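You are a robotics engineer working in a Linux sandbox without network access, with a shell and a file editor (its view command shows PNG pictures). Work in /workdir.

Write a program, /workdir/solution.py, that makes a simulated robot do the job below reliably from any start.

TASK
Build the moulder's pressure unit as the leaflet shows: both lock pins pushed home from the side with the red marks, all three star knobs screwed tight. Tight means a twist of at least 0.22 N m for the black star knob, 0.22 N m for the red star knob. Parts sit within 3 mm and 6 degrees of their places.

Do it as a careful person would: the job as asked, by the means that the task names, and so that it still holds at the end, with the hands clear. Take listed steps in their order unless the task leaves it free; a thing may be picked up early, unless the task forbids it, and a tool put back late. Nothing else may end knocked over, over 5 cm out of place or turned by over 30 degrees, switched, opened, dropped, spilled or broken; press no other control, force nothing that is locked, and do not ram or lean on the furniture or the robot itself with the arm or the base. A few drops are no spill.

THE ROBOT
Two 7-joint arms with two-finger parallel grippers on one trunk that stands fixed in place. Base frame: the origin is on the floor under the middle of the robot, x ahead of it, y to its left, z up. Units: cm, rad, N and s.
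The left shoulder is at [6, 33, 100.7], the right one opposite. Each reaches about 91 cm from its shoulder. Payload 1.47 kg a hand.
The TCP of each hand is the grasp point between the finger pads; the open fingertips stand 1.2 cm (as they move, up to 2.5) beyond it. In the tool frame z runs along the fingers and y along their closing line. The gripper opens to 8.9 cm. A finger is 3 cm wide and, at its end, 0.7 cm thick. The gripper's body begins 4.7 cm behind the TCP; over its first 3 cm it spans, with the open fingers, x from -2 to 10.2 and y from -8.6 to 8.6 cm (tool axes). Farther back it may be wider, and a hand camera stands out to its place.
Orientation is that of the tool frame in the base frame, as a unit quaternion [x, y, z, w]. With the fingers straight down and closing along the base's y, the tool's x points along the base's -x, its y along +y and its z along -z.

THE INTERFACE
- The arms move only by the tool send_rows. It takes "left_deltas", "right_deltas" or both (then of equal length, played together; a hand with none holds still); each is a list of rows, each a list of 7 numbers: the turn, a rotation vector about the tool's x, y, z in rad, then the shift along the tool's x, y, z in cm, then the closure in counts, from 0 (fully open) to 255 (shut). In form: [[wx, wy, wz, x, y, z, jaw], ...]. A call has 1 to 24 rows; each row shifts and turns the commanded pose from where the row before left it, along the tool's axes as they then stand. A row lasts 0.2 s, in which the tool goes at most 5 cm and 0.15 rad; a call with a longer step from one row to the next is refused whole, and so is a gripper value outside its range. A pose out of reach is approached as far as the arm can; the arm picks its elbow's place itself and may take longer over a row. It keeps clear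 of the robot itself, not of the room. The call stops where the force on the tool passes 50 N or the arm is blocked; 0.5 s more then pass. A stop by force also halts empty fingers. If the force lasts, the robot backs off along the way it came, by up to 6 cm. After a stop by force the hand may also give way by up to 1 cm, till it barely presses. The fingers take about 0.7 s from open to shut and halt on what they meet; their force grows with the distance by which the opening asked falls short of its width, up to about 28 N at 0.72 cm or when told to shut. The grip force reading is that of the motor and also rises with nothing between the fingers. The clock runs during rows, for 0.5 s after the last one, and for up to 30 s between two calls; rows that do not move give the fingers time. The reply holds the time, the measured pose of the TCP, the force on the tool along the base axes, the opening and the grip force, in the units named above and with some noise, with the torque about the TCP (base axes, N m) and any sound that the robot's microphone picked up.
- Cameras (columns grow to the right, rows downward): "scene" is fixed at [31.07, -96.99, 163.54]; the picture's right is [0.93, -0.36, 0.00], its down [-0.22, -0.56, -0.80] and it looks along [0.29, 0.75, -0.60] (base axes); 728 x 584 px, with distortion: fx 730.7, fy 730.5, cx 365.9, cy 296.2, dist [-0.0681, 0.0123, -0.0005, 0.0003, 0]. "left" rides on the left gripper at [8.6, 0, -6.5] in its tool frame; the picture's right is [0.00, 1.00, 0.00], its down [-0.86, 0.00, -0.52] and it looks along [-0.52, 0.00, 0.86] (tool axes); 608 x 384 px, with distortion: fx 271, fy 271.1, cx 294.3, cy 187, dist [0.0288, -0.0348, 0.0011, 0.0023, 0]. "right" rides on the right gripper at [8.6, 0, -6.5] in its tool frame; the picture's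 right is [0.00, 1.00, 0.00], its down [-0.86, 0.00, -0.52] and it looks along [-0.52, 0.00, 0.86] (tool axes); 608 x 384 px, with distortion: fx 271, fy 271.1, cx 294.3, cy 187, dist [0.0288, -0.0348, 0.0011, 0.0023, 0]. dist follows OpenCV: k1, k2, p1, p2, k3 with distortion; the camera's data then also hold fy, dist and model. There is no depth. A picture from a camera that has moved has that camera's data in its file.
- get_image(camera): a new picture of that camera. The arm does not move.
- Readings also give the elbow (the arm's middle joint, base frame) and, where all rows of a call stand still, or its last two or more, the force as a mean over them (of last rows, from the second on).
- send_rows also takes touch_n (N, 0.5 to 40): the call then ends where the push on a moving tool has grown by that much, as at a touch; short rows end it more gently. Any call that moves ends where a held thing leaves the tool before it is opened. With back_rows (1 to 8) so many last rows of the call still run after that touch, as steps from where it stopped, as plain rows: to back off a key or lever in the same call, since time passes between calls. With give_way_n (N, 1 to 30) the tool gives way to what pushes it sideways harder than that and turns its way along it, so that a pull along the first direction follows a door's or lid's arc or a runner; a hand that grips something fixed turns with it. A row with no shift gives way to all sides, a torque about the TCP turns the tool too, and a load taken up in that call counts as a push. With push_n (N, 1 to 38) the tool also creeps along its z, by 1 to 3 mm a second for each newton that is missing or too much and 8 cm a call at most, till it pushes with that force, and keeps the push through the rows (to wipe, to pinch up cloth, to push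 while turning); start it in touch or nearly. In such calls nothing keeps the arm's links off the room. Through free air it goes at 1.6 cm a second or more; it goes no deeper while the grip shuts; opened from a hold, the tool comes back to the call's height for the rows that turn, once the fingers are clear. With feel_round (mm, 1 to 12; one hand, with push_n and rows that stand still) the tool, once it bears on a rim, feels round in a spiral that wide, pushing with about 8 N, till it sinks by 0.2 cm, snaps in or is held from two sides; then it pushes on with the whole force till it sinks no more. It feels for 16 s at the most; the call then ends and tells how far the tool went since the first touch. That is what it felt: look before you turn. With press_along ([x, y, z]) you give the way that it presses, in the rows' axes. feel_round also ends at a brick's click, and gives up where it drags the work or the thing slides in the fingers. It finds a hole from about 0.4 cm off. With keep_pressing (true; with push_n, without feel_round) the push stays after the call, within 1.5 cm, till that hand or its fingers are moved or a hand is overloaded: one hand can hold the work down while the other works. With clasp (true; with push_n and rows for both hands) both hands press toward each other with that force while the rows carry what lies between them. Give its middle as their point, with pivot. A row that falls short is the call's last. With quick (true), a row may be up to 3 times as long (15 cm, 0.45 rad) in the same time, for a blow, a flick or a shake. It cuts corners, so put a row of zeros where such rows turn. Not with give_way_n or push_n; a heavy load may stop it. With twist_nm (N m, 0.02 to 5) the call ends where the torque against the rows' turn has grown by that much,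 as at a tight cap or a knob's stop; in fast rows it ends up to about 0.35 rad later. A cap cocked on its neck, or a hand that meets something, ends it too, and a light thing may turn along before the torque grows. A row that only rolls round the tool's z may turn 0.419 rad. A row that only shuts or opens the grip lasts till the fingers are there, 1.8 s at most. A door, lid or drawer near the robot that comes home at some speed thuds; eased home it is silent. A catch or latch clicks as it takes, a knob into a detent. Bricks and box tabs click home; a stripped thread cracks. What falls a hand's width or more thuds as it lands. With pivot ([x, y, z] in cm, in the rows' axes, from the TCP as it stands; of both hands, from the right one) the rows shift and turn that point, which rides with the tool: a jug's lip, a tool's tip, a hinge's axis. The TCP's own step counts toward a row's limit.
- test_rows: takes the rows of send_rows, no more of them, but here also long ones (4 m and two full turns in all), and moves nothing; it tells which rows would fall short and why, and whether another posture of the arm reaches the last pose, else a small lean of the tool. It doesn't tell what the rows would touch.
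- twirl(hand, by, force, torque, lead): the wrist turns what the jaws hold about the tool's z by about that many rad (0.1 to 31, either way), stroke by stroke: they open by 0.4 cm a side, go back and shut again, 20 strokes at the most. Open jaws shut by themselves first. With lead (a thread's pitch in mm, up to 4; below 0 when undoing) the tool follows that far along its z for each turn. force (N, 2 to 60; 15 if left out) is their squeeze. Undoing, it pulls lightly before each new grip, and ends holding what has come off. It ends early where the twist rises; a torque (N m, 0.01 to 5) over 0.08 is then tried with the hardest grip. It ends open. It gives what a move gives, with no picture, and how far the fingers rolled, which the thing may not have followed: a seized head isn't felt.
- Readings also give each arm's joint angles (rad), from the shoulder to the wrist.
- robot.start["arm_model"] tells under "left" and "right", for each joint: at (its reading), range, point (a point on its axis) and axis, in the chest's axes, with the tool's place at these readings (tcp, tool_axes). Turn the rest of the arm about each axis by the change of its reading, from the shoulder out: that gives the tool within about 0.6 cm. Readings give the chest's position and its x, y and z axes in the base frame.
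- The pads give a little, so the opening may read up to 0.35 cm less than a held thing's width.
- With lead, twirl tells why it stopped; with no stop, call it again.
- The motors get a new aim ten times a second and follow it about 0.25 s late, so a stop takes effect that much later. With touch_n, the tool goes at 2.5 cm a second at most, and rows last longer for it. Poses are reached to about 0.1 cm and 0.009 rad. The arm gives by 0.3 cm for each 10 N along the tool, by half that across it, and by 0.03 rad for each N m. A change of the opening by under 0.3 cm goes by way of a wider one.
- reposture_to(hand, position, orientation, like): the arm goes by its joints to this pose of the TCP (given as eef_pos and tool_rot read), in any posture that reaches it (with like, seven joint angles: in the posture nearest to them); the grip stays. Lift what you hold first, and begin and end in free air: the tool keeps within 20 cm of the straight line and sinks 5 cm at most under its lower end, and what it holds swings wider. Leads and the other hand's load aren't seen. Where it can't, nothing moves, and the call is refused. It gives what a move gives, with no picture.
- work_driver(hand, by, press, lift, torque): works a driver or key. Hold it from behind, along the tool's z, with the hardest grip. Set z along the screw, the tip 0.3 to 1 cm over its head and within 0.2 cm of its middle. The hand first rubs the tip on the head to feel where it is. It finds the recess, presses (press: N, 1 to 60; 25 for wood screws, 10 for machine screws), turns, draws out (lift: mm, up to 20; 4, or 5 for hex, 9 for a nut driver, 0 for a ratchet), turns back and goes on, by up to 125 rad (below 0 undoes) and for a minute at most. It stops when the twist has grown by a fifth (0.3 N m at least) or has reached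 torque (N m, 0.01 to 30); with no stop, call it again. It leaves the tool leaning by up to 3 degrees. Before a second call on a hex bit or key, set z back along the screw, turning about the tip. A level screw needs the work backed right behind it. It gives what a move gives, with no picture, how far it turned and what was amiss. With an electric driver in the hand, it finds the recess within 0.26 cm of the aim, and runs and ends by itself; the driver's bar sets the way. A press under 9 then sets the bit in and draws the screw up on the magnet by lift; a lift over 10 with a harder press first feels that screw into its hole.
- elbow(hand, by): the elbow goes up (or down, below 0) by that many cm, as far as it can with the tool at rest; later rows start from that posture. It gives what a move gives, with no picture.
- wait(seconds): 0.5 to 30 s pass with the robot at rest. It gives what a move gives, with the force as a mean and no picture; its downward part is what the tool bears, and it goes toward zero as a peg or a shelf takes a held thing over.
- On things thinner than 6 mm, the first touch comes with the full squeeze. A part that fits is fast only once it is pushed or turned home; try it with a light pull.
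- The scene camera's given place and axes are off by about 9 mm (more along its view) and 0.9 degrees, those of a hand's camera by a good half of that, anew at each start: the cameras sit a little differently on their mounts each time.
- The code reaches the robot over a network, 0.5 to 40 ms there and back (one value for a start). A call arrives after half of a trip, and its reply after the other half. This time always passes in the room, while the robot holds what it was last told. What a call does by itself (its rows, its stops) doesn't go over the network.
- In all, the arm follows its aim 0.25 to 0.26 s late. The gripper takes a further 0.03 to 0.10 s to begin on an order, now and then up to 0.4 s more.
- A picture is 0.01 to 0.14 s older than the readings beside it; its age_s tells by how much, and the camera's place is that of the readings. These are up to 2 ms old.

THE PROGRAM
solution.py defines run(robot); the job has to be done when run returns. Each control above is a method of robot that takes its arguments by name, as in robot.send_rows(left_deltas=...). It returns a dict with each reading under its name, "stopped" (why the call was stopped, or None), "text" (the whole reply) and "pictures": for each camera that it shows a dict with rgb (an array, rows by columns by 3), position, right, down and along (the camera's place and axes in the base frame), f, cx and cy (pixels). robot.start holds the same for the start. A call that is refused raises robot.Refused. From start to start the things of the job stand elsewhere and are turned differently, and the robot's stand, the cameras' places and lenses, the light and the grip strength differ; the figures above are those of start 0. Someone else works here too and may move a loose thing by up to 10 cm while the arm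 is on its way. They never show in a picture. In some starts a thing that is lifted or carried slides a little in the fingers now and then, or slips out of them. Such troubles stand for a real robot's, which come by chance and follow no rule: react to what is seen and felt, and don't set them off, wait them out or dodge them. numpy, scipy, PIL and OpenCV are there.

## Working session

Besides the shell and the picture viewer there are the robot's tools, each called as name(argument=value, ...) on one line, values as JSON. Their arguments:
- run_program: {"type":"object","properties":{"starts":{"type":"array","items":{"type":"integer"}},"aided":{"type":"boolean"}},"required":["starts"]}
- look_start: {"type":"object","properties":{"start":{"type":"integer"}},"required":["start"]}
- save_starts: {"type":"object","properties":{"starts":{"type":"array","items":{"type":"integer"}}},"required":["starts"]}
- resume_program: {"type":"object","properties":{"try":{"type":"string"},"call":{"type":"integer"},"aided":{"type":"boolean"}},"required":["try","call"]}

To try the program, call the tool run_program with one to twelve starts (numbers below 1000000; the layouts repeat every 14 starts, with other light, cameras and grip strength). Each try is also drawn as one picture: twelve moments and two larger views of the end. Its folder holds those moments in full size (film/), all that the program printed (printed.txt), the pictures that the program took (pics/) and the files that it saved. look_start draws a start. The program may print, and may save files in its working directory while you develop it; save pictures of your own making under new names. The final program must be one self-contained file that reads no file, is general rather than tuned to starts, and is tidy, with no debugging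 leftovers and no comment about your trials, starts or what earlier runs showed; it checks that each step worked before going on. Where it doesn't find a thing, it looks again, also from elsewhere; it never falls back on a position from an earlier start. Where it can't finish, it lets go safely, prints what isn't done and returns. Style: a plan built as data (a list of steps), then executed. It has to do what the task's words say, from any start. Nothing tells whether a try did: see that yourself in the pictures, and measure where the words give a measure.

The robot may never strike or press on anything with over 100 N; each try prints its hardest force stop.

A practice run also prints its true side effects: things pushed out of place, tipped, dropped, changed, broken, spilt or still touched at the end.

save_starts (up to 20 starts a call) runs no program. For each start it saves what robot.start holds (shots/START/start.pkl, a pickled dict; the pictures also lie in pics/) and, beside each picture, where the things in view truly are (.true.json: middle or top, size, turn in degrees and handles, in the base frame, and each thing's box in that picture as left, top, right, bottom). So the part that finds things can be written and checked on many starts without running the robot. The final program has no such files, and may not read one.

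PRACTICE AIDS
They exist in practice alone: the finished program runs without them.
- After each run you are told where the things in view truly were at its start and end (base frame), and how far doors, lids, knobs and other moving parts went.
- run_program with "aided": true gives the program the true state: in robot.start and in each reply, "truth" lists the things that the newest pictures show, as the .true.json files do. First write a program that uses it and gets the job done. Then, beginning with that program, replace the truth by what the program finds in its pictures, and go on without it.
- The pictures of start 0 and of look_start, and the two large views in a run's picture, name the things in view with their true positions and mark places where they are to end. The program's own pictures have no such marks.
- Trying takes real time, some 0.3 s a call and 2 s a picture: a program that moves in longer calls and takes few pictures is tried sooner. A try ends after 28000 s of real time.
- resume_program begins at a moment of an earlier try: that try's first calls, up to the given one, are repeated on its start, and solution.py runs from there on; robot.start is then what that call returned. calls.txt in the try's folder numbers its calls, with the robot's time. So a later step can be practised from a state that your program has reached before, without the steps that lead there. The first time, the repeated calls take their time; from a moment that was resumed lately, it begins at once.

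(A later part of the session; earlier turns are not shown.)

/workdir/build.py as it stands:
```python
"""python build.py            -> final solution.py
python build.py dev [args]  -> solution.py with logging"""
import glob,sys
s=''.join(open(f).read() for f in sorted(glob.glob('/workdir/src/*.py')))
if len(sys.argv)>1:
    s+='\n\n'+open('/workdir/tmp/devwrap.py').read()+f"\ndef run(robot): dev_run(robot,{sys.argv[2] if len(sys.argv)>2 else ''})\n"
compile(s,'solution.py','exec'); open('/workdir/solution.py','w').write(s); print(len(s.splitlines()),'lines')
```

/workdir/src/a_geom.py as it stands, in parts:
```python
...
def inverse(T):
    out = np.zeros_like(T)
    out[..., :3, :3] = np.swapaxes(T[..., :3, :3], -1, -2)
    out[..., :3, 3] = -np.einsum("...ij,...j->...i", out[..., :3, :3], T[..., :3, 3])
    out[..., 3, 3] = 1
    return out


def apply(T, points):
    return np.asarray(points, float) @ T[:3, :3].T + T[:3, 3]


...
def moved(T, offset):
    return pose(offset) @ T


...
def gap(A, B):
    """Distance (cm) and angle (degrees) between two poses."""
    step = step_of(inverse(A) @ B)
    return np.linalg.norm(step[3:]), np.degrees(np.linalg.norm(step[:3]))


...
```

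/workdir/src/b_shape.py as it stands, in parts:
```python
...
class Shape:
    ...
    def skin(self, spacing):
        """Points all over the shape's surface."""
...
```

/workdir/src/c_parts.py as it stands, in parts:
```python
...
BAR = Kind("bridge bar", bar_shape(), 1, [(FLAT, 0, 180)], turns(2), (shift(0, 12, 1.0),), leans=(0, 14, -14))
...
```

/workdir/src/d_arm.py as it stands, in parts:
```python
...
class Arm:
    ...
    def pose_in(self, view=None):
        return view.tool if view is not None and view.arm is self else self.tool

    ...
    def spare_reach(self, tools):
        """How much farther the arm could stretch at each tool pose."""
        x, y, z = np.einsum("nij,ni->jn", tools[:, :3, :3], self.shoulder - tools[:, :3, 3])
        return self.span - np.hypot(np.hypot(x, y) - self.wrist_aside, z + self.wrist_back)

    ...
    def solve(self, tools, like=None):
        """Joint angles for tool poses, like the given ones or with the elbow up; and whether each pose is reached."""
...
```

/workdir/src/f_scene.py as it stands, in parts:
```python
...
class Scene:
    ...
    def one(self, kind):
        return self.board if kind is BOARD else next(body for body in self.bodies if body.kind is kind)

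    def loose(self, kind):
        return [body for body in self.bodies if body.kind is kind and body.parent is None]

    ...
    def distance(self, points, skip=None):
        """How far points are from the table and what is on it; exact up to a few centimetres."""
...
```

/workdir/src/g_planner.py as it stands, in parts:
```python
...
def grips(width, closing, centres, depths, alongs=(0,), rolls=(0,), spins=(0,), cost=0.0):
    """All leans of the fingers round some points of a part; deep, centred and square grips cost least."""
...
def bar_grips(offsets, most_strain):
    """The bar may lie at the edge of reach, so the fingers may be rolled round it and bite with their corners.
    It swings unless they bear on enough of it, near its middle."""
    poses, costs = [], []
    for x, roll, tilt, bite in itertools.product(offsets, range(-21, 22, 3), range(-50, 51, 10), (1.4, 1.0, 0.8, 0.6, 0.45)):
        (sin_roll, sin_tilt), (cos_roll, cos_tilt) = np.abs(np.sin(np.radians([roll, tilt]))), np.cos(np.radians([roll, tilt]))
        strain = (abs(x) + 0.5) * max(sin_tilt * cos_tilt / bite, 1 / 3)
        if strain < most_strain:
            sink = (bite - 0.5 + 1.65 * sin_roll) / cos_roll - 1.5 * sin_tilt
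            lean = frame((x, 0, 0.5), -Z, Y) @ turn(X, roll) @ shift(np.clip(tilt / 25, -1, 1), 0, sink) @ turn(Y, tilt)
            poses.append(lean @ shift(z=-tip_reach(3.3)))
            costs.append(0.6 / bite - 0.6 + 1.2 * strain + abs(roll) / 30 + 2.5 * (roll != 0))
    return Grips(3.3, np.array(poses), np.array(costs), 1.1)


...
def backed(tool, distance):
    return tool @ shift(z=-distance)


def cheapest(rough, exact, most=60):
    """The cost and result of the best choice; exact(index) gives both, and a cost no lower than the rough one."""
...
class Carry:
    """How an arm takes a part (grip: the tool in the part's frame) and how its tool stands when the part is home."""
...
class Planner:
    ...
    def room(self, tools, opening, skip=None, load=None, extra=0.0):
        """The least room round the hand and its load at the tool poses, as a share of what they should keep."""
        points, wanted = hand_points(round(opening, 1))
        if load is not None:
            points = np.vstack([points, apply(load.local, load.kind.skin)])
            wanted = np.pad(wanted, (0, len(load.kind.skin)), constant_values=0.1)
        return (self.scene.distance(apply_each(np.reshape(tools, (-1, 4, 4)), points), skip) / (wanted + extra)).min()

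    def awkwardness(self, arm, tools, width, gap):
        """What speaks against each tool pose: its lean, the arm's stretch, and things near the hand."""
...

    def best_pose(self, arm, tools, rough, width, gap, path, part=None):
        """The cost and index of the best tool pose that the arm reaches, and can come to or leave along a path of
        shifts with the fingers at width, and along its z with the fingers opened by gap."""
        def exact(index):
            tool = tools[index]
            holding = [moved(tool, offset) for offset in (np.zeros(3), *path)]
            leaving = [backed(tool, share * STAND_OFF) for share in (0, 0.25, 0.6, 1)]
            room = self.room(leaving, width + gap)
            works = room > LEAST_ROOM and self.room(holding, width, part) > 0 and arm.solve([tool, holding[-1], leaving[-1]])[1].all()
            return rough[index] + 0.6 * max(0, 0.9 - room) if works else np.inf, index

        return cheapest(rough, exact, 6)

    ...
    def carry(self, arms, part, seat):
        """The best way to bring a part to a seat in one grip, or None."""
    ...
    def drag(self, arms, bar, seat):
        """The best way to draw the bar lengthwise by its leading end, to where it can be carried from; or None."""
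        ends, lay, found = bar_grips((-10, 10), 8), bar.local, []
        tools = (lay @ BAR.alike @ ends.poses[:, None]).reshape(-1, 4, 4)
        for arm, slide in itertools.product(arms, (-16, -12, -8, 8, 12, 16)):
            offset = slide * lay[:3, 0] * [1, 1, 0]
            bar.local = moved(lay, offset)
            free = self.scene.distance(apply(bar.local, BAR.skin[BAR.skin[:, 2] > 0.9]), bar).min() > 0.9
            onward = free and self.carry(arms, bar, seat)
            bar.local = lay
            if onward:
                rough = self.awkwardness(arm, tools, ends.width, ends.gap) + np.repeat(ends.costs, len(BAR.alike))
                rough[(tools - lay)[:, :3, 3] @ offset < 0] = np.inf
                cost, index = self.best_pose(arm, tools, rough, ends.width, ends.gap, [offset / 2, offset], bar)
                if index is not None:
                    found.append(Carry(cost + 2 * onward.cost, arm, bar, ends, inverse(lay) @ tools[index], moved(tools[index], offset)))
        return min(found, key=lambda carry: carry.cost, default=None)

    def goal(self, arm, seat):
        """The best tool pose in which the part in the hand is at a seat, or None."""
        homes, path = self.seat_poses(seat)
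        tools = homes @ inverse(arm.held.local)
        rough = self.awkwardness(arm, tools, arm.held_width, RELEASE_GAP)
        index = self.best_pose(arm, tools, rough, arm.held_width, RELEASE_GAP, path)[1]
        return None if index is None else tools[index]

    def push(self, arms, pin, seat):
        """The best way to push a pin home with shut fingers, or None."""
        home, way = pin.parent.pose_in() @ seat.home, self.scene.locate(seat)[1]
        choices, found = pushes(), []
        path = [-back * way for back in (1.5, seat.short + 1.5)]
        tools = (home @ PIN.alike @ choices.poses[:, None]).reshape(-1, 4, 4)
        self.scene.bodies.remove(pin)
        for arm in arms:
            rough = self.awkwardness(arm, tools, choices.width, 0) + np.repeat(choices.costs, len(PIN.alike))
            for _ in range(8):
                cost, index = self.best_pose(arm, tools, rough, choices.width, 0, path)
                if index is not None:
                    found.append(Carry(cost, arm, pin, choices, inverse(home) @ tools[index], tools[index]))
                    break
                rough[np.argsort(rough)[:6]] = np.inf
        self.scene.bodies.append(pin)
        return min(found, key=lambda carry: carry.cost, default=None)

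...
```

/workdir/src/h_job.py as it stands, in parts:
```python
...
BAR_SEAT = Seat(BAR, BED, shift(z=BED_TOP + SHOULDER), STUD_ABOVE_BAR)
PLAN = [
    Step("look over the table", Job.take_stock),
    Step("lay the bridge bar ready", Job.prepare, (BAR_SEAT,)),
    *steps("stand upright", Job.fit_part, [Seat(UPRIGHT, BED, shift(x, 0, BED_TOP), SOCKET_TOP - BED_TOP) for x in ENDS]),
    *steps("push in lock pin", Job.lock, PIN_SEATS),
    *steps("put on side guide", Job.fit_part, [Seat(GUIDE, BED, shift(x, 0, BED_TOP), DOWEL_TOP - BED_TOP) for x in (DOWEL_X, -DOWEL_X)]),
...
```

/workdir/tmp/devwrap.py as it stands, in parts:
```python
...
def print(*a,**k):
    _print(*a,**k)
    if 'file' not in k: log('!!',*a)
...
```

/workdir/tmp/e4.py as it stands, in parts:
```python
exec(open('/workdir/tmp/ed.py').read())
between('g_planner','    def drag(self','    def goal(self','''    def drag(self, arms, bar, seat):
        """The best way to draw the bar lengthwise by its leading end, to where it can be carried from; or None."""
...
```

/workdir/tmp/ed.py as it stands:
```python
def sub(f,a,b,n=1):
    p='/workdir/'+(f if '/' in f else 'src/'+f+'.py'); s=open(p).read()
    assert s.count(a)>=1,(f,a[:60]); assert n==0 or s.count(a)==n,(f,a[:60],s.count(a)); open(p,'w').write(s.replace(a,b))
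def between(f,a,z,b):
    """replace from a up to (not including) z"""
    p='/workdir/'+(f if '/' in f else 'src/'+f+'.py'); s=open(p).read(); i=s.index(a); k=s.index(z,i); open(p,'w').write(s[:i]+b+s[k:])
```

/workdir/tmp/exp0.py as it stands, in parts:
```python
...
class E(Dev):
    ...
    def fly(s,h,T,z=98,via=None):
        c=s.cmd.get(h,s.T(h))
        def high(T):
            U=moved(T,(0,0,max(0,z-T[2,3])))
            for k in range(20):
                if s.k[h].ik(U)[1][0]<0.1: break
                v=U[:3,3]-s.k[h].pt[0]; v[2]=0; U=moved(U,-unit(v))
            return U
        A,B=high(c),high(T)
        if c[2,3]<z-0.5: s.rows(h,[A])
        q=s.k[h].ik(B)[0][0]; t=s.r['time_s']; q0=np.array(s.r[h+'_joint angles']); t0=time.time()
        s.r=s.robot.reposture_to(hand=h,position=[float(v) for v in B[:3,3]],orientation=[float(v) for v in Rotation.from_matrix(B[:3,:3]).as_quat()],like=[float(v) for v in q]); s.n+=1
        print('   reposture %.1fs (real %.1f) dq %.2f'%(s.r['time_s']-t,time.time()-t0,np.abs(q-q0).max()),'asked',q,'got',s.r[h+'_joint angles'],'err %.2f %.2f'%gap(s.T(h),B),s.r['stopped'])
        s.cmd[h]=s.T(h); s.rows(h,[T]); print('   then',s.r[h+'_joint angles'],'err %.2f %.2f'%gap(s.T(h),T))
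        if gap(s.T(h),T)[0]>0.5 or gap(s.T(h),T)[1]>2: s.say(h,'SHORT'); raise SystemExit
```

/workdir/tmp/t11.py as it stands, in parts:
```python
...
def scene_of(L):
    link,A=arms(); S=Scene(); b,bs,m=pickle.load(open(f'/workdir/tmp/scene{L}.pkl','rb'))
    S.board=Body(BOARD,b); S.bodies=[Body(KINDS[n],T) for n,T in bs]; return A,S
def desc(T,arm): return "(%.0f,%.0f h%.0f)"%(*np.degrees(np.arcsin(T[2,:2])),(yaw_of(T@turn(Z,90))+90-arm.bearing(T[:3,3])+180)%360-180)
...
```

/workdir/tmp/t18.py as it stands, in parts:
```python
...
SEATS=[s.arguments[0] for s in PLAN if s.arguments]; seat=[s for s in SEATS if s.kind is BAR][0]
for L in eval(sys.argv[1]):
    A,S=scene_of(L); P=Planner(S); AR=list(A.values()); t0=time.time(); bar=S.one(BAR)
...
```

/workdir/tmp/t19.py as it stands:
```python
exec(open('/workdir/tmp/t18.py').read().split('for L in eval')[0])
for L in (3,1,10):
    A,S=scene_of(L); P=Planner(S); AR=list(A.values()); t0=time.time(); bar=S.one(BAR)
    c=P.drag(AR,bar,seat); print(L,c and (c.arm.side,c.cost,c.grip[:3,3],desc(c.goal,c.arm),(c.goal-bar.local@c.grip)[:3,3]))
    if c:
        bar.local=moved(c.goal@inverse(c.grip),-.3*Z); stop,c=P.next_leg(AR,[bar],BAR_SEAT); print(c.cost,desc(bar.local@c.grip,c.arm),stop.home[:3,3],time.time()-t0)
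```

```bash
cd /workdir && export OMP_NUM_THREADS=1 OPENBLAS_NUM_THREADS=1 && cat > tmp/t20.py <<'E'
exec(open('/workdir/tmp/t18.py').read().split('for L in eval')[0])
for L in (3,1):
  A,S=scene_of(L); self=Planner(S); arms_=list(A.values()); bar=S.one(BAR)
  ends, lay, found = bar_grips((-10, 10), 8), bar.local, []
  tools = (lay @ BAR.alike @ ends.poses[:, None]).reshape(-1, 4, 4)
  arm=arms_[0]
  for slide in (-8,-12,-16):
    offset = slide * lay[:3, 0] * [1, 1, 0]
    bar.local = moved(lay, offset)
    free = self.scene.distance(apply(bar.local, BAR.skin[BAR.skin[:, 2] > 0.9]), bar).min()
    onward = self.carry(arms_, bar, seat); bar.local=lay
    rough = self.awkwardness(arm, tools, ends.width, ends.gap) + np.repeat(ends.costs, len(BAR.alike))
    rough[(tools - lay)[:, :3, 3] @ offset < 0] = np.inf
    print(L,offset,free,onward and onward.cost,np.isfinite(rough).sum())
    for i in np.argsort(rough)[:6]:
        t=tools[i]; print('   ',round(rough[i],1),desc(t,arm),t[:3,3],'%.2f %.2f'%(self.room([backed(t,s*6) for s in(0,.25,.6,1)],4.4),self.room([moved(t,o) for o in(0*Z,offset/2,offset)],3.3,bar)),arm.solve([t,moved(t,offset),backed(t,6)])[1])
E
python tmp/t20.py
```

```text
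3 [ 0.  8. -0.] 0.9790947203040048 None 17
    8.9 (10,-13 h-76) [81.08 14.55 78.46] 0.10 0.73 [ True  True  True]
    9.0 (10,-16 h-76) [80.95 14.55 78.54] 0.05 0.72 [ True  True  True]
    9.5 (0,-16 h-76) [81.01 14.53 78.33] 0.27 0.72 [ True  True  True]
    9.5 (0,-16 h-76) [80.96 14.53 78.48] 0.21 1.05 [ True  True  True]
    9.6 (-0,16 h104) [81.01 14.53 78.33] 0.27 0.72 [ True  True  True]
    9.7 (-10,13 h104) [81.08 14.55 78.46] 0.10 0.73 [ True  True  True]
3 [ 0.01 12.   -0.  ] 0.9798584607288916 4.7682695517907145 17
    8.9 (10,-13 h-76) [81.08 14.55 78.46] 0.10 0.73 [ True  True  True]
    9.0 (10,-16 h-76) [80.95 14.55 78.54] 0.05 0.72 [ True  True  True]
    9.5 (0,-16 h-76) [81.01 14.53 78.33] 0.27 0.72 [ True  True  True]
    9.5 (0,-16 h-76) [80.96 14.53 78.48] 0.21 1.05 [ True  True  True]
    9.6 (-0,16 h104) [81.01 14.53 78.33] 0.27 0.72 [ True  True  True]
    9.7 (-10,13 h104) [81.08 14.55 78.46] 0.10 0.73 [ True  True  True]
3 [ 0.01 16.   -0.  ] 0.9805130953787966 4.188192850954162 17
    8.9 (10,-13 h-76) [81.08 14.55 78.46] 0.10 0.73 [ True  True  True]
    9.0 (10,-16 h-76) [80.95 14.55 78.54] 0.05 0.72 [ True  True  True]
    9.5 (0,-16 h-76) [81.01 14.53 78.33] 0.27 0.72 [ True  True  True]
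    9.5 (0,-16 h-76) [80.96 14.53 78.48] 0.21 1.05 [ True  True  True]
    9.6 (-0,16 h104) [81.01 14.53 78.33] 0.27 0.72 [ True  True  True]
    9.7 (-10,13 h104) [81.08 14.55 78.46] 0.10 0.73 [ True  True  True]
1 [ 0.01  8.   -0.  ] 0.9943241540206316 4.823823542965216 31
    8.7 (10,-12 h-76) [81.07 14.56 78.64] 1.14 -0.49 [ True  True  True]
    8.9 (10,-12 h-76) [81.11 14.56 78.44] 0.69 -0.92 [ True  True  True]
    9.0 (10,-15 h-76) [80.98 14.56 78.52] 0.62 -1.03 [ True  True  True]
    9.4 (-10,12 h104) [81.07 14.56 78.64] 1.14 -0.49 [ True  True  True]
    9.5 (20,-12 h-76) [81.08 14.58 78.58] 0.69 -0.98 [ True  True  True]
    9.5 (10,-12 h-76) [81.04 14.56 78.79] 1.15 -0.17 [ True  True  True]
1 [ 0.01 12.   -0.  ] 1.0041934479844303 4.740017596484446 31
    8.7 (10,-12 h-76) [81.07 14.56 78.64] 1.14 -0.31 [ True  True  True]
    8.9 (10,-12 h-76) [81.11 14.56 78.44] 0.69 -0.56 [ True  True  True]
    9.0 (10,-15 h-76) [80.98 14.56 78.52] 0.62 -0.71 [ True  True  True]
    9.4 (-10,12 h104) [81.07 14.56 78.64] 1.14 -0.31 [ True  True  True]
    9.5 (20,-12 h-76) [81.08 14.58 78.58] 0.69 -0.48 [ True  True  True]
    9.5 (10,-12 h-76) [81.04 14.56 78.79] 1.15 -0.18 [ True  True  True]
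1 [ 0.02 16.   -0.  ] 1.014872430238654 None 31
    8.7 (10,-12 h-76) [81.07 14.56 78.64] 1.14 0.02 [ True  True  True]
    8.9 (10,-12 h-76) [81.11 14.56 78.44] 0.69 -0.19 [ True  True  True]
    9.0 (10,-15 h-76) [80.98 14.56 78.52] 0.62 -0.35 [ True  True  True]
    9.4 (-10,12 h104) [81.07 14.56 78.64] 1.14 0.02 [ True  True  True]
    9.5 (20,-12 h-76) [81.08 14.58 78.58] 0.69 -0.00 [ True  True  True]
    9.5 (10,-12 h-76) [81.04 14.56 78.79] 1.15 0.18 [ True  True  True]
```

```bash
cd /workdir && export OMP_NUM_THREADS=1 OPENBLAS_NUM_THREADS=1 && cat > tmp/e5.py <<'E'
exec(open('/workdir/tmp/ed.py').read())
sub('g_planner','def best_pose(self, arm, tools, rough, width, gap, path, part=None):','def best_pose(self, arm, tools, rough, width, gap, path, part=None, most=6):')
sub('g_planner','return cheapest(rough, exact, 6)','return cheapest(rough, exact, most)')
sub('g_planner','[offset / 2, offset], bar)','[offset / 2, offset], bar, 48)')
sub('g_planner','bar_grips((-10, 10), 8)','bar_grips((-11.5, -10, 10, 11.5), 9)')
between('g_planner','''            for _ in range(8):
                cost, index = self.best_pose(arm, tools, rough, choices.width, 0, path)''','        self.scene.bodies.append(pin)','''            cost, index = self.best_pose(arm, tools, rough, choices.width, 0, path, most=48)
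            if index is not None:
                found.append(Carry(cost, arm, pin, choices, inverse(home) @ tools[index], tools[index]))
''')
E
python tmp/e5.py; python tmp/t19.py
```

```text
3 ('left', np.float64(23.181265764532938), array([-11.72,  -0.5 ,   2.86]), '(29,-13 h-89)', array([ 0.01, 16.  , -0.  ]))
4.958158112070233 (20,-10 h-81) [-36.   8.   0.] 12.858234643936157
1 None
10 ('left', np.float64(16.910029959215073), array([-10.  ,  -0.29,   2.36]), '(0,-9 h-93)', array([ 0.01, 12.  ,  0.  ]))
4.937033719227981 (20,-9 h-85) [-32.   6.   0.] 7.918909072875977
```

```bash
cd /workdir && python build.py dev
```

```text
2009 lines
```

run_program(starts=[31,29,30,38,36,34], aided=true)

```text
start 31: the program ran to its end; ended at 215 s after 131 calls; force stops 0; side effects: none; picture: runs/017_start31/film.png
truly, at the start (base frame, cm): moulder bed middle [66.5, 7.3, 77.0], turned -180.0 degrees; side guide middle [66.5, 36.5, 76.1], turned -90.0 degrees; bridge upright middle [59.5, -14.5, 80.2], turned -90.0 degrees; lock pin middle [60.9, -27.0, 76.3], turned -90.0 degrees; nylon washer middle [80.5, -15.5, 75.9], turned -90.0 degrees; side guide middle [59.7, 47.5, 75.8], turned -173.0 degrees; bridge upright middle [59.5, -21.0, 80.2], turned -90.0 degrees; lock pin middle [60.9, -32.0, 76.3], turned -90.0 degrees; nylon washer middle [80.5, -22.0, 75.9], turned -90.0 degrees; pressure plate middle [68.2, 26.3, 79.2], turned 17.0 degrees; gap sleeve middle [50.9, -29.0, 74.9], turned -92.0 degrees; bridge bar middle [81.5, 4.5, 76.5], turned -90.0 degrees; black star knob middle [68.9, -6.9, 76.3], turned 131.0 degrees; black star knob middle [60.1, -6.8, 76.3], turned -4.0 degrees; red star knob middle [72.7, -20.1, 76.3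], turned -85.0 degrees; blue parts board middle [69.5, 4.5, 75.2], turned -90.0 degrees
truly, at the end (base frame, cm): moulder bed middle [66.5, 7.3, 77.0], turned -180.0 degrees; side guide middle [66.5, 36.5, 76.1], turned -90.0 degrees; bridge upright middle [56.5, 7.2, 81.5], turned -180.0 degrees; lock pin middle [60.9, -27.0, 76.3], turned -90.0 degrees; nylon washer middle [80.5, -15.5, 75.9], turned -90.0 degrees; side guide middle [59.7, 47.5, 75.8], turned -173.0 degrees; bridge upright middle [59.5, -21.0, 80.2], turned -90.0 degrees; lock pin middle [60.9, -32.0, 76.3], turned -90.0 degrees; nylon washer middle [80.5, -22.0, 75.9], turned -90.0 degrees; pressure plate middle [68.2, 26.3, 79.2], turned 17.0 degrees; gap sleeve middle [50.9, -29.0, 74.9], turned -92.0 degrees; bridge bar middle [77.8, 40.5, 75.5], turned -45.0 degrees; black star knob middle [68.9, -6.9, 76.3], turned 131.0 degrees; black star knob middle [60.1, -6.8, 76.3], turned -4.0 degrees; red star knob middle [72.7, -20.1, 76.3], turned -85.0 degrees; blue parts board middle [69.5, 4.5, 75.2], turned -90.0 degrees
Traceback (most recent call last):
  File "solution.py", line 2005, in dev_run
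    if not job.attempt(step): print('Not done',step.name); break
           ~~~~~~~~~~~^^^^^^
  File "solution.py", line 1962, in g
    r=f(self,*a,**k)
  File "solution.py", line 1862, in attempt
    step.action(self, *step.arguments)
    ~~~~~~~~~~~^^^^^^^^^^^^^^^^^^^^^^^
  File "solution.py", line 1773, in fit_part
    if self.inspect(arm, seat, seat.stays) > seat.stays + SEATED and seat.kind is not PIN:
       ~~~~~~~~~~~~^^^^^^^^^^^^^^^^^^^^^^^
  File "solution.py", line 1962, in g
    r=f(self,*a,**k)
  File "solution.py", line 1606, in inspect
    for tool in [arm.aim] * (gap(arm.aim, part.pose_in())[0] < 18) + others[:3]:
                ~~~~~~~~~~^~~~~~~~~~~~~~~~~~~~~~~~~~~~~~~~~~~~~~~~
TypeError: can't multiply sequence by non-int of type 'numpy.bool'

start 29: the program ran to its end; ended at 214 s after 151 calls; force stops 0; side effects: none; picture: runs/017_start29/film.png
truly, at the start (base frame, cm): moulder bed middle [65.4, 4.5, 77.0], turned -90.0 degrees; side guide middle [76.9, 24.7, 76.1], turned 10.0 degrees; bridge upright middle [59.5, -14.5, 80.2], turned -90.0 degrees; lock pin middle [60.9, -27.0, 76.3], turned -90.0 degrees; nylon washer middle [80.5, -15.5, 75.9], turned -90.0 degrees; side guide middle [63.3, 51.4, 75.1], turned -119.0 degrees; bridge upright middle [59.5, -21.0, 80.2], turned -90.0 degrees; lock pin middle [60.9, -32.0, 76.3], turned -90.0 degrees; nylon washer middle [80.5, -22.0, 75.9], turned -90.0 degrees; pressure plate middle [63.5, 26.0, 79.2], turned -90.0 degrees; gap sleeve middle [83.4, -28.9, 76.1], turned -44.0 degrees; bridge bar middle [81.5, 4.5, 76.5], turned -90.0 degrees; black star knob middle [59.5, -40.3, 75.3], turned 138.0 degrees; black star knob middle [75.1, -28.9, 76.3], turned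 120.0 degrees; red star knob middle [74.0, -15.7, 76.3], turned 90.0 degrees; blue parts board middle [69.5, 4.5, 75.2], turned -90.0 degrees
truly, at the end (base frame, cm): moulder bed middle [65.4, 4.5, 77.0], turned -90.0 degrees; side guide middle [76.9, 24.7, 76.1], turned 10.0 degrees; bridge upright middle [65.5, -5.5, 81.5], turned -90.0 degrees; lock pin middle [60.9, -27.0, 76.3], turned -90.0 degrees; nylon washer middle [80.5, -15.5, 75.9], turned -90.0 degrees; side guide middle [63.3, 51.4, 75.1], turned -119.0 degrees; bridge upright middle [59.5, -21.0, 80.2], turned -90.0 degrees; lock pin middle [60.9, -32.0, 76.3], turned -90.0 degrees; nylon washer middle [80.5, -22.0, 75.9], turned -90.0 degrees; pressure plate middle [63.5, 26.0, 79.2], turned -90.0 degrees; gap sleeve middle [83.4, -28.9, 76.1], turned -44.0 degrees; bridge bar middle [67.6, 38.7, 75.5], turned 0.0 degrees; black star knob middle [59.5, -40.3, 75.3], turned 138.0 degrees; black star knob middle [75.1, -28.9, 76.3], turned 120.0 degrees; red star knob middle [74.0, -15.7, 76.3], turned 89.0 degrees; blue parts board middle [69.5, 4.5, 75.2], turned -90.0 degrees
Traceback (most recent call last):
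  File "solution.py", line 2005, in dev_run
    if not job.attempt(step): print('Not done',step.name); break
           ~~~~~~~~~~~^^^^^^
  File "solution.py", line 1962, in g
    r=f(self,*a,**k)
  File "solution.py", line 1862, in attempt
    step.action(self, *step.arguments)
    ~~~~~~~~~~~^^^^^^^^^^^^^^^^^^^^^^^
  File "solution.py", line 1773, in fit_part
    if self.inspect(arm, seat, seat.stays) > seat.stays + SEATED and seat.kind is not PIN:
       ~~~~~~~~~~~~^^^^^^^^^^^^^^^^^^^^^^^
  File "solution.py", line 1962, in g
    r=f(self,*a,**k)
  File "solution.py", line 1606, in inspect
    for tool in [arm.aim] * (gap(arm.aim, part.pose_in())[0] < 18) + others[:3]:
                ~~~~~~~~~~^~~~~~~~~~~~~~~~~~~~~~~~~~~~~~~~~~~~~~~~
TypeError: can't multiply sequence by non-int of type 'numpy.bool'

start 30: the program ran to its end; ended at 196 s after 105 calls; force stops 0; side effects: none; picture: runs/017_start30/film.png
truly, at the start (base frame, cm): moulder bed middle [65.3, 6.5, 77.0], turned -65.0 degrees; side guide middle [61.3, 31.5, 76.1], turned 72.0 degrees; bridge upright middle [59.5, -14.5, 80.2], turned -90.0 degrees; lock pin middle [60.9, -27.0, 76.3], turned -90.0 degrees; nylon washer middle [80.5, -15.5, 75.9], turned -90.0 degrees; side guide middle [76.8, 35.1, 76.1], turned 171.0 degrees; bridge upright middle [59.5, -21.0, 80.2], turned -90.0 degrees; lock pin middle [60.9, -32.0, 76.3], turned -90.0 degrees; nylon washer middle [80.5, -22.0, 75.9], turned -90.0 degrees; pressure plate middle [59.9, 48.0, 78.9], turned 47.0 degrees; gap sleeve middle [54.0, -37.7, 75.1], turned 175.0 degrees; bridge bar middle [81.5, 4.5, 76.5], turned -90.0 degrees; black star knob middle [71.6, -36.9, 75.7], turned -58.0 degrees; black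 star knob middle [69.5, -43.6, 75.3], turned -154.0 degrees; red star knob middle [74.2, -27.0, 76.3], turned 149.0 degrees; blue parts board middle [69.5, 4.5, 75.2], turned -90.0 degrees
truly, at the end (base frame, cm): moulder bed middle [65.3, 6.5, 77.0], turned -65.0 degrees; side guide middle [61.3, 31.5, 76.1], turned 72.0 degrees; bridge upright middle [59.5, -14.5, 80.2], turned -90.0 degrees; lock pin middle [60.9, -27.0, 76.3], turned -90.0 degrees; nylon washer middle [80.5, -15.5, 75.9], turned -90.0 degrees; side guide middle [76.8, 35.1, 76.1], turned 171.0 degrees; bridge upright middle [59.5, -21.0, 80.2], turned -90.0 degrees; lock pin middle [60.9, -32.0, 76.3], turned -90.0 degrees; nylon washer middle [80.5, -22.0, 75.9], turned -90.0 degrees; pressure plate middle [59.9, 48.0, 78.9], turned 47.0 degrees; gap sleeve middle [54.0, -37.7, 75.1], turned 175.0 degrees; bridge bar middle [81.2, 4.5, 76.5], turned -90.0 degrees; black star knob middle [71.6, -36.9, 75.7], turned -58.0 degrees; black star knob middle [69.5, -43.6, 75.3], turned -154.0 degrees; red star knob middle [74.2, -27.0, 76.3], turned 149.0 degrees
lay the bridge bar ready: the left hand was stopped: stopped in row 2 (left hand): the held thing left the tool; the commanded pose is now the measured one
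lay the bridge bar ready: the bar is out of reach
lay the bridge bar ready: the bar is out of reach
lay the bridge bar ready: the bar is out of reach
lay the bridge bar ready: the bar is out of reach
Not done lay the bridge bar ready

start 38: the program ran to its end; ended at 143 s after 85 calls; force stops 0; side effects: none; picture: runs/017_start38/film.png
truly, at the start (base frame, cm): moulder bed middle [70.4, 10.9, 77.0], turned -91.0 degrees; side guide middle [54.5, 35.6, 76.1], turned 171.0 degrees; bridge upright middle [59.5, -4.5, 80.2], turned -90.0 degrees; lock pin middle [60.9, -17.0, 76.3], turned -90.0 degrees; nylon washer middle [80.5, -5.5, 75.9], turned -90.0 degrees; side guide middle [59.2, 54.7, 76.1], turned 30.0 degrees; bridge upright middle [59.5, -11.0, 80.2], turned -90.0 degrees; lock pin middle [60.9, -22.0, 76.3], turned -90.0 degrees; nylon washer middle [80.5, -12.0, 75.9], turned -90.0 degrees; pressure plate middle [68.7, 32.5, 79.2], turned 103.0 degrees; gap sleeve middle [84.7, -0.2, 76.1], turned 106.0 degrees; bridge bar middle [81.5, 14.5, 76.5], turned -90.0 degrees; black star knob middle [53.1, -24.8, 76.3], turned 114.0 degrees; black star knob middle [56.5, 7.1, 76.3], turned -44.0 degrees; red star knob middle [72.5, -26.7, 75.7], turned 70.0 degrees; blue parts board middle [69.5, 14.5, 75.2], turned -90.0 degrees
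truly, at the end (base frame, cm): moulder bed middle [70.4, 10.9, 77.0], turned -91.0 degrees; side guide middle [54.5, 35.6, 76.1], turned 171.0 degrees; bridge upright middle [59.5, -4.5, 80.2], turned -90.0 degrees; lock pin middle [60.9, -17.0, 76.3], turned -90.0 degrees; nylon washer middle [80.5, -5.5, 75.9], turned -90.0 degrees; side guide middle [59.2, 54.7, 76.1], turned 30.0 degrees; bridge upright middle [70.3, 0.9, 81.5], turned -92.0 degrees; lock pin middle [60.9, -22.0, 76.3], turned -90.0 degrees; nylon washer middle [80.5, -12.0, 75.9], turned -90.0 degrees; pressure plate middle [68.7, 32.5, 79.2], turned 103.0 degrees; gap sleeve middle [84.7, -0.2, 76.1], turned 106.0 degrees; bridge bar middle [75.6, -17.3, 75.5], turned -45.0 degrees; black star knob middle [53.1, -24.8, 76.3], turned 114.0 degrees; black star knob middle [56.5, 7.1, 76.3], turned -44.0 degrees; blue parts board middle [69.5, 14.5, 75.2], turned -90.0 degrees; pressure unit leaflet middle [101.0, 11.6, 87.3], turned -98.0 degrees
Traceback (most recent call last):
  File "solution.py", line 2005, in dev_run
    if not job.attempt(step): print('Not done',step.name); break
           ~~~~~~~~~~~^^^^^^
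  File "solution.py", line 1962, in g
    r=f(self,*a,**k)
  File "solution.py", line 1862, in attempt
    step.action(self, *step.arguments)
    ~~~~~~~~~~~^^^^^^^^^^^^^^^^^^^^^^^
  File "solution.py", line 1773, in fit_part
    if self.inspect(arm, seat, seat.stays) > seat.stays + SEATED and seat.kind is not PIN:
       ~~~~~~~~~~~~^^^^^^^^^^^^^^^^^^^^^^^
  File "solution.py", line 1962, in g
    r=f(self,*a,**k)
  File "solution.py", line 1606, in inspect
    for tool in [arm.aim] * (gap(arm.aim, part.pose_in())[0] < 18) + others[:3]:
                ~~~~~~~~~~^~~~~~~~~~~~~~~~~~~~~~~~~~~~~~~~~~~~~~~~
TypeError: can't multiply sequence by non-int of type 'numpy.bool'

start 36: the program ran to its end; ended at 230 s after 151 calls; force stops 0; side effects: none; picture: runs/017_start36/film.png
truly, at the start (base frame, cm): moulder bed middle [65.1, 8.9, 77.0], turned -90.0 degrees; side guide middle [73.5, 46.6, 76.1], turned 153.0 degrees; bridge upright middle [59.1, -10.1, 80.2], turned -90.0 degrees; lock pin middle [60.4, -22.6, 76.3], turned -90.0 degrees; nylon washer middle [80.1, -11.2, 75.9], turned -90.0 degrees; side guide middle [60.6, 51.9, 75.8], turned 149.0 degrees; bridge upright middle [59.0, -16.6, 80.2], turned -90.0 degrees; lock pin middle [60.4, -27.6, 76.3], turned -90.0 degrees; nylon washer middle [80.0, -17.7, 75.9], turned -90.0 degrees; pressure plate middle [74.8, 30.7, 79.2], turned -104.0 degrees; gap sleeve middle [66.3, -22.6, 76.1], turned -159.0 degrees; bridge bar middle [81.2, 8.8, 76.5], turned -90.0 degrees; black star knob middle [71.9, -20.8, 76.3], turned 122.0 degrees; black star knob middle [67.3, -28.6, 76.3], turned 143.0 degrees; red star knob middle [81.1, -36.3, 75.3], turned -99.0 degrees
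truly, at the end (base frame, cm): moulder bed middle [65.1, 8.9, 77.0], turned -90.0 degrees; side guide middle [73.5, 46.6, 76.1], turned 153.0 degrees; bridge upright middle [59.1, -10.1, 80.2], turned -90.0 degrees; lock pin middle [60.4, -22.6, 76.3], turned -90.0 degrees; nylon washer middle [80.1, -11.2, 75.9], turned -90.0 degrees; side guide middle [60.6, 51.9, 75.8], turned 149.0 degrees; bridge upright middle [65.1, -1.1, 81.5], turned -90.0 degrees; lock pin middle [60.4, -27.6, 76.3], turned -90.0 degrees; nylon washer middle [80.0, -17.7, 75.9], turned -90.0 degrees; pressure plate middle [74.8, 30.7, 79.2], turned -104.0 degrees; gap sleeve middle [66.3, -22.6, 76.1], turned -159.0 degrees; bridge bar middle [57.4, 30.9, 75.5], turned 44.0 degrees; black star knob middle [71.9, -20.8, 76.3], turned 122.0 degrees; black star knob middle [67.3, -28.6, 76.3], turned 143.0 degrees; red star knob middle [81.1, -36.3, 75.3], turned -99.0 degrees; blue parts board middle [69.2, 8.8, 75.2], turned -90.0 degrees
Traceback (most recent call last):
  File "solution.py", line 2005, in dev_run
    if not job.attempt(step): print('Not done',step.name); break
           ~~~~~~~~~~~^^^^^^
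  File "solution.py", line 1962, in g
    r=f(self,*a,**k)
  File "solution.py", line 1862, in attempt
    step.action(self, *step.arguments)
    ~~~~~~~~~~~^^^^^^^^^^^^^^^^^^^^^^^
  File "solution.py", line 1773, in fit_part
    if self.inspect(arm, seat, seat.stays) > seat.stays + SEATED and seat.kind is not PIN:
       ~~~~~~~~~~~~^^^^^^^^^^^^^^^^^^^^^^^
  File "solution.py", line 1962, in g
    r=f(self,*a,**k)
  File "solution.py", line 1606, in inspect
    for tool in [arm.aim] * (gap(arm.aim, part.pose_in())[0] < 18) + others[:3]:
                ~~~~~~~~~~^~~~~~~~~~~~~~~~~~~~~~~~~~~~~~~~~~~~~~~~
TypeError: can't multiply sequence by non-int of type 'numpy.bool'

start 34: the program ran to its end; ended at 149 s after 89 calls; force stops 0; side effects: none; picture: runs/017_start34/film.png
truly, at the start (base frame, cm): moulder bed middle [65.8, 18.1, 77.0], turned -96.0 degrees; side guide middle [53.5, 25.8, 76.1], turned -2.0 degrees; bridge upright middle [59.5, -4.5, 80.2], turned -90.0 degrees; lock pin middle [60.9, -17.0, 76.3], turned -90.0 degrees; nylon washer middle [80.5, -5.5, 75.9], turned -90.0 degrees; side guide middle [58.3, 47.4, 76.1], turned -80.0 degrees; bridge upright middle [59.5, -11.0, 80.2], turned -90.0 degrees; lock pin middle [60.9, -22.0, 76.3], turned -90.0 degrees; nylon washer middle [80.5, -12.0, 75.9], turned -90.0 degrees; pressure plate middle [71.7, 40.6, 79.2], turned 90.0 degrees; gap sleeve middle [85.1, -27.3, 75.1], turned 104.0 degrees; bridge bar middle [81.5, 14.5, 76.5], turned -90.0 degrees; black star knob middle [54.2, -9.5, 76.3], turned -172.0 degrees; black star knob middle [51.8, -1.0, 75.7], turned 160.0 degrees; red star knob middle [73.7, -31.3, 75.3], turned 114.0 degrees; blue parts board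 middle [69.5, 14.5, 75.2], turned -90.0 degrees
truly, at the end (base frame, cm): moulder bed middle [65.8, 18.1, 77.0], turned -96.0 degrees; side guide middle [53.5, 25.8, 76.1], turned -2.0 degrees; bridge upright middle [64.7, 8.1, 81.5], turned -96.0 degrees; lock pin middle [60.9, -17.0, 76.3], turned -90.0 degrees; nylon washer middle [80.5, -5.5, 75.9], turned -90.0 degrees; side guide middle [58.3, 47.4, 76.1], turned -80.0 degrees; bridge upright middle [59.5, -11.0, 80.2], turned -90.0 degrees; lock pin middle [60.9, -22.0, 76.3], turned -90.0 degrees; nylon washer middle [80.5, -12.0, 75.9], turned -90.0 degrees; pressure plate middle [71.7, 40.6, 79.2], turned 90.0 degrees; gap sleeve middle [85.1, -27.3, 75.1], turned 104.0 degrees; bridge bar middle [69.7, -11.4, 75.5], turned -90.0 degrees; black star knob middle [54.2, -9.5, 76.3], turned -172.0 degrees; black star knob middle [51.8, -1.0, 75.7], turned 160.0 degrees; red star knob middle [73.7, -31.3, 75.3], turned 114.0 degrees; blue parts board middle [69.5, 14.5, 75.2], turned -90.0 degrees
Traceback (most recent call last):
  File "solution.py", line 2005, in dev_run
    if not job.attempt(step): print('Not done',step.name); break
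           ~~~~~~~~~~~^^^^^^
  File "solution.py", line 1962, in g
    r=f(self,*a,**k)
  File "solution.py", line 1862, in attempt
    step.action(self, *step.arguments)
    ~~~~~~~~~~~^^^^^^^^^^^^^^^^^^^^^^^
  File "solution.py", line 1773, in fit_part
    if self.inspect(arm, seat, seat.stays) > seat.stays + SEATED and seat.kind is not PIN:
       ~~~~~~~~~~~~^^^^^^^^^^^^^^^^^^^^^^^
  File "solution.py", line 1962, in g
    r=f(self,*a,**k)
  File "solution.py", line 1606, in inspect
    for tool in [arm.aim] * (gap(arm.aim, part.pose_in())[0] < 18) + others[:3]:
                ~~~~~~~~~~^~~~~~~~~~~~~~~~~~~~~~~~~~~~~~~~~~~~~~~~
TypeError: can't multiply sequence by non-int of type 'numpy.bool'
```

```bash
cd /workdir && cat > tmp/e6.py <<'E'
exec(open('/workdir/tmp/ed.py').read())
sub('h_job','''        for tool in [arm.aim] * (gap(arm.aim, part.pose_in())[0] < 18) + others[:3]:
''','''        here = [arm.aim] if gap(arm.aim, part.pose_in())[0] < 18 else []
        for tool in here + others[:3]:
''')
E
python tmp/e6.py; for s in 31 29 30 38 36 34; do echo "--- $s"; sed -n '/== 1 /,/== 2 /p' runs/017_start$s/log.txt | cut -c1-170; done
```

```text
--- 31
[52 67s] == 1 lay the bridge bar ready real 103
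[52 67s]  pick bridge bar left 21.0 at [81.54  4.45 76.04] (30,-10 h-77) (30,-10 h-86)
[58 106s]   search bridge bar #16 0.89 (array([81.49,  4.51, 76.05]), 'err[-0.02  0.01  0.05] t2/0 y-0.1')
[61 111s]    shut 3.33 before [-0.04  0.07 -0.02] after [-0.09  0.11 -0.33 -0.04  0.08 -0.02] F [0.6 0.  0.2]
[61 111s]   picked 3.33
[64 119s]    touch 3 short [ 0.02 -0.03  0.76] F [ 0.8 -0.3  1. ]
[77 136s]   search bridge bar #19 0.89 (array([81.19, 16.39, 75.66]), 'err[-0.02 -0.09 -0.04] t3/3 y-0.3')
[77 136s]  pick bridge bar left 5.6 at [81.19 16.39 75.66] (23,-9 h-78) (20,5 h-51)
[82 147s]   search bridge bar #20 0.98 (array([81.13, 16.44, 75.75]), 'err[-0.08 -0.03  0.05] t4/3 y-0.4')
[85 152s]    shut 3.27 before [0.04 0.06 0.01] after [ 0.32 -0.15  0.26  0.04  0.06 -0.02] F [-0.1 -0.2  2.3]
[85 152s]   picked 3.27
[91 159s]   held #21 0.77 d[-0.02  0.07  0.01] r[ 0.  -0.8 -0.2] err[-0.02  0.01  0.07] t14/16 y0.2 open 3.27
[93 162s]    touch 4 short [0.14 0.01 0.5 ] F [-0.3  0.1  0. ]
[93 162s]   press_in True off [0.14 0.01 0.1 ] F [-0.3  0.1  0. ] M [ 0.03  0.01 -0.01]
[95 164s] == 2 stand upright 1 real 224
--- 29
[51 67s] == 1 lay the bridge bar ready real 101
[51 67s]  pick bridge bar left 5.8 at [81.51  4.51 76.02] (29,-16 h-69) (30,-1 h-5)
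[57 94s]   search bridge bar #16 0.99 (array([81.5 ,  4.53, 76.04]), 'err[0.   0.02 0.04] t0/0 y-0.0')
[60 100s]    shut 3.32 before [ 0.03  0.05 -0.03] after [ 0.08  0.15 -0.19  0.02  0.03 -0.03] F [-0.7 -0.2  2.8]
[60 100s]   picked 3.32
[66 108s]   held #17 0.75 d[ 0.02 -0.01  0.04] r[-0.2 -0.1  0.1] err[ 0.02  0.02 -0.01] t14/14 y-0.3 open 3.32
[68 110s]    touch 4 short [0.15 0.07 0.4 ] F [0.6 0.2 0.6]
[68 110s]   press_in True off [ 0.15  0.07 -0.  ] F [0.6 0.2 0.6] M [0.04 0.   0.01]
[70 113s] == 2 stand upright 1 real 151
--- 30
[51 68s] == 1 lay the bridge bar ready real 119
[51 68s]  pick bridge bar left 5.9 at [81.51  4.53 75.98] (29,-16 h-69) (30,-1 h6)
[57 108s]   search bridge bar #16 0.85 (array([81.5 ,  4.53, 75.98]), 'err[-0.    0.03 -0.02] t1/0 y0.0')
[60 113s]    shut 3.34 before [-0.12 -0.08 -0.  ] after [ 0.17 -0.04  0.17 -0.05 -0.13 -0.08] F [-0.9  0.2  1.8]
[60 113s]   picked 3.34
[62 117s]    stop: stopped in row 2 (left hand): the held thing left the tool; the commanded pose is now the measured one
[62 117s] !! lay the bridge bar ready: the left hand was stopped: stopped in row 2 (left hand): the held thing left the tool; the commanded pose is now the measured one
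[74 135s]   search bridge bar #19 0.51 (array([81.36,  4.55, 75.41]), 'err[ 0.15  0.03 -0.59] t3/0 y0.7')
[86 150s]   search bridge bar #23 0.55 (array([81.4 ,  4.36, 75.47]), 'err[ 0.17 -0.13 -0.53] t3/0 y-0.7')
[99 166s]   search bridge bar #27 0.52 (array([81.42,  4.39, 75.42]), 'err[ 0.19 -0.09 -0.58] t4/0 y-0.9')
[99 166s] !! lay the bridge bar ready: the bar is out of reach
[100 175s] !! lay the bridge bar ready: the bar is out of reach
[101 181s] !! lay the bridge bar ready: the bar is out of reach
[102 186s] !! lay the bridge bar ready: the bar is out of reach
[102 186s] !! Not done lay the bridge bar ready
[105 196s] end real 246
--- 38
[47 62s] == 1 lay the bridge bar ready real 89
[47 62s]  pick bridge bar left 7.7 at [81.49 14.54 76.01] (39,-12 h-77) (40,2 h-9)
[53 90s]   search bridge bar #15 0.96 (array([81.51, 14.53, 76.01]), 'err[0.   0.03 0.01] t0/0 y0.0')
[56 95s]    shut 3.31 before [-0.05  0.03 -0.08] after [-0.5  -0.32 -0.22 -0.04  0.04 -0.09] F [-0.6 -0.3  0.5]
[56 95s]   picked 3.31
[62 107s]   held #16 0.80 d[0.01 0.   0.01] r[ 0.   0.3 -0.2] err[-0.07  0.02 -0.02] t14/14 y-0.0 open 3.31
[64 110s]    touch 4 short [0.08 0.04 0.38] F [-1.   0.2  0.9]
[64 110s]   press_in True off [ 0.08  0.04 -0.02] F [-1.   0.2  0.9] M [ 0.04 -0.09  0.06]
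[66 112s] == 2 stand upright 1 real 145
--- 36
[52 66s] == 1 lay the bridge bar ready real 125
[52 66s]  pick bridge bar left 5.1 at [81.24  8.76 75.99] (19,-13 h-72) (20,2 h47)
[58 105s]   search bridge bar #16 0.96 (array([81.18,  8.77, 76.01]), 'err[-0.03 -0.03  0.01] t2/0 y-0.4')
[61 110s]    shut 3.32 before [-0.04 -0.02  0.08] after [ 0.09 -0.15 -0.03 -0.05 -0.    0.08] F [0.1 0.  0.1]
[61 110s]   picked 3.32
[67 123s]   held #17 0.75 d[ 0.    0.08 -0.03] r[0.6 0.4 0.3] err[0.05 0.   0.06] t13/16 y-0.5 open 3.32
[69 126s]    touch 4 short [ 0.12 -0.07  0.5 ] F [ 0.6  0.6 -0.1]
[69 126s]   press_in True off [ 0.12 -0.07  0.1 ] F [ 0.6  0.6 -0.1] M [ 0.02 -0.04  0.02]
[71 128s] == 2 stand upright 1 real 188
--- 34
[48 63s] == 1 lay the bridge bar ready real 99
[48 63s]  pick bridge bar left 5.8 at [81.52 14.51 76.01] (29,-15 h-76) (30,-1 h-55)
[54 93s]   search bridge bar #15 0.99 (array([81.51, 14.5 , 75.99]), 'err[ 0.   -0.   -0.01] t0/0 y0.0')
[57 98s]    shut 3.38 before [-0.13  0.21  0.07] after [ 0.13 -0.05 -0.28 -0.1   0.13 -0.01] F [-1.   0.5  0.4]
[57 98s]   picked 3.38
[63 105s]   held #16 0.79 d[-0.    0.01  0.  ] r[-0.3  0.4  0.2] err[ 0.01  0.03 -0.07] t14/14 y-0.3 open 3.38
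[65 108s]    touch 4 short [0.07 0.11 0.36] F [0.3 0.7 1.1]
[65 108s]   press_in True off [ 0.07  0.11 -0.04] F [0.3 0.7 1.1] M [ 0.03 -0.02 -0.01]
[67 111s] == 2 stand upright 1 real 154
```

```bash
cd /workdir && export OMP_NUM_THREADS=1 OPENBLAS_NUM_THREADS=1 && cat > tmp/e7.py <<'E'
exec(open('/workdir/tmp/ed.py').read())
sub('g_planner','(1.4, 1.0, 0.8, 0.6, 0.45)):','(1.4, 1.0, 0.85, 0.7, 0.6, 0.5)):')
sub('g_planner','costs.append(0.6 / bite - 0.6 + 1.2 * strain + abs(roll) / 30 + 2.5 * (roll != 0))','costs.append(2 / bite - 1.4 + 1.2 * strain + abs(roll) / 30)')
E
python tmp/e7.py
cat > tmp/t22.py <<'E'
exec(open('/workdir/tmp/t11.py').read().split('def cdesc')[0])
def gp(c):
    for a in BAR.alike:
        for k,g in enumerate(c.grips.poses):
            if np.abs(a@g-c.grip).max()<1e-6: return PAR[k]
PAR=[p for p in itertools.product((0, -1, 1, -2, 2), range(-21, 22, 3), range(-50, 51, 10), (1.4, 1.0, 0.85, 0.7, 0.6, 0.5)) if (abs(p[0])+.5)*max(abs(np.sin(np.radians(p[2])))*np.cos(np.radians(p[2]))/p[3],1/3)<1.3]
SEATS=[s.arguments[0] for s in PLAN[2:] if s.arguments]; seat=BAR_SEAT
for L in eval(sys.argv[1]):
    A,S=scene_of(L); P=Planner(S); AR=list(A.values()); t0=time.time(); bar=S.one(BAR); b0=bar.local
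    for s in SEATS:
        if s.kind is BAR: break
        p=S.loose(s.kind)[0]; p.parent=S.one(s.host); p.local=s.home
    c=P.carry(AR,bar,seat); o=f"L{L} y{b0[1,3]:.0f} "+(f"{c.arm.side[0]}{c.cost:.1f}{gp(c)} spare {c.arm.spare_reach((b0@c.grip)[None])[0]:.1f}" if c else '-')
    c=P.drag(AR,bar,seat)
    if c:
        o+=f" | drag {c.cost:.1f} {desc(b0@c.grip,c.arm)} {c.grip[:3,3]} {(c.goal-b0@c.grip)[1,3]:.0f}"; bar.local=moved(c.goal@inverse(c.grip),-.33*Z)
        c=P.carry(AR,bar,seat); o+=" then "+(f"{c.arm.side[0]}{c.cost:.1f}{gp(c)}" if c else '-')
    print(o,'%.0fs'%(time.time()-t0),flush=True)
E
python tmp/t22.py 'range(0,7)' > tmp/o1.txt & python tmp/t22.py 'range(7,14)' > tmp/o2.txt; wait; cat tmp/o1.txt tmp/o2.txt
```

```text
L0 y10 l3.9(0, 12, 30, 0.7) spare 0.8 | drag 11.8 (20,-10 h-80) [-10.04  -0.32   2.52] 16 then l3.7(0, 9, 20, 0.7) 8s
L1 y5 l5.2(0, 15, 30, 0.6) spare 0.5 | drag 13.6 (10,-12 h-76) [-10.03  -0.44   2.57] 16 then l3.9(0, 9, 20, 0.6) 5s
L2 y5 l5.1(0, 15, 30, 0.6) spare 0.8 | drag 12.3 (10,-12 h-76) [-10.03  -0.41   2.42] 16 then l3.5(0, 9, 20, 0.7) 5s
L3 y5 - | drag 18.1 (39,-13 h-78) [-12.07  -0.44   2.58] 12 then l4.3(1, 9, 20, 0.7) 9s
L4 y9 l3.9(0, 12, 20, 0.7) spare 0.5 | drag 11.9 (20,-10 h-80) [-10.04  -0.32   2.52] 16 then l3.8(0, 9, 20, 0.7) 6s
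L5 y9 l6.2(-1, 15, 10, 0.5) spare 0.7 | drag 11.5 (20,-10 h-80) [-10.04  -0.32   2.52] 16 then l3.5(0, 9, 20, 0.7) 6s
L6 y15 l3.4(0, 12, 20, 0.85) spare 1.3 | drag 11.7 (20,-9 h-84) [-10.04  -0.32   2.52] 8 then l3.7(0, 9, 20, 0.7) 7s
L7 y4 l5.5(1, 12, 40, 0.7) spare 0.6 | drag 11.4 (19,-10 h-75) [-10.04  -0.32   2.52] 16 then l3.6(0, 9, 20, 0.7) 8s
L8 y9 l3.7(0, 12, 20, 0.85) spare 0.5 | drag 11.5 (20,-10 h-80) [-10.04  -0.32   2.52] 16 then l3.6(0, 9, 20, 0.7) 6s
L9 y10 l4.1(0, 12, 30, 0.7) spare 0.8 | drag 12.1 (20,-10 h-80) [-10.04  -0.32   2.52] 16 then l3.8(0, 9, 20, 0.7) 6s
L10 y15 - | drag 11.8 (10,-9 h-84) [-10.03  -0.3    2.38] 12 then l3.6(0, 9, 20, 0.7) 9s
L11 y10 l4.8(1, 12, 30, 0.7) spare 1.3 | drag 11.8 (20,-11 h-80) [-10.04  -0.32   2.52] 16 then l3.9(0, 9, 20, 0.6) 6s
L12 y10 l4.8(1, 12, 20, 0.7) spare 0.6 | drag 11.6 (20,-9 h-80) [-10.04  -0.32   2.52] 16 then l3.6(0, 9, 20, 0.7) 6s
L13 y5 l5.2(0, 15, 30, 0.6) spare 0.8 | drag 12.5 (10,-12 h-76) [-10.03  -0.44   2.57] 16 then l3.6(0, 9, 20, 0.7) 5s
```

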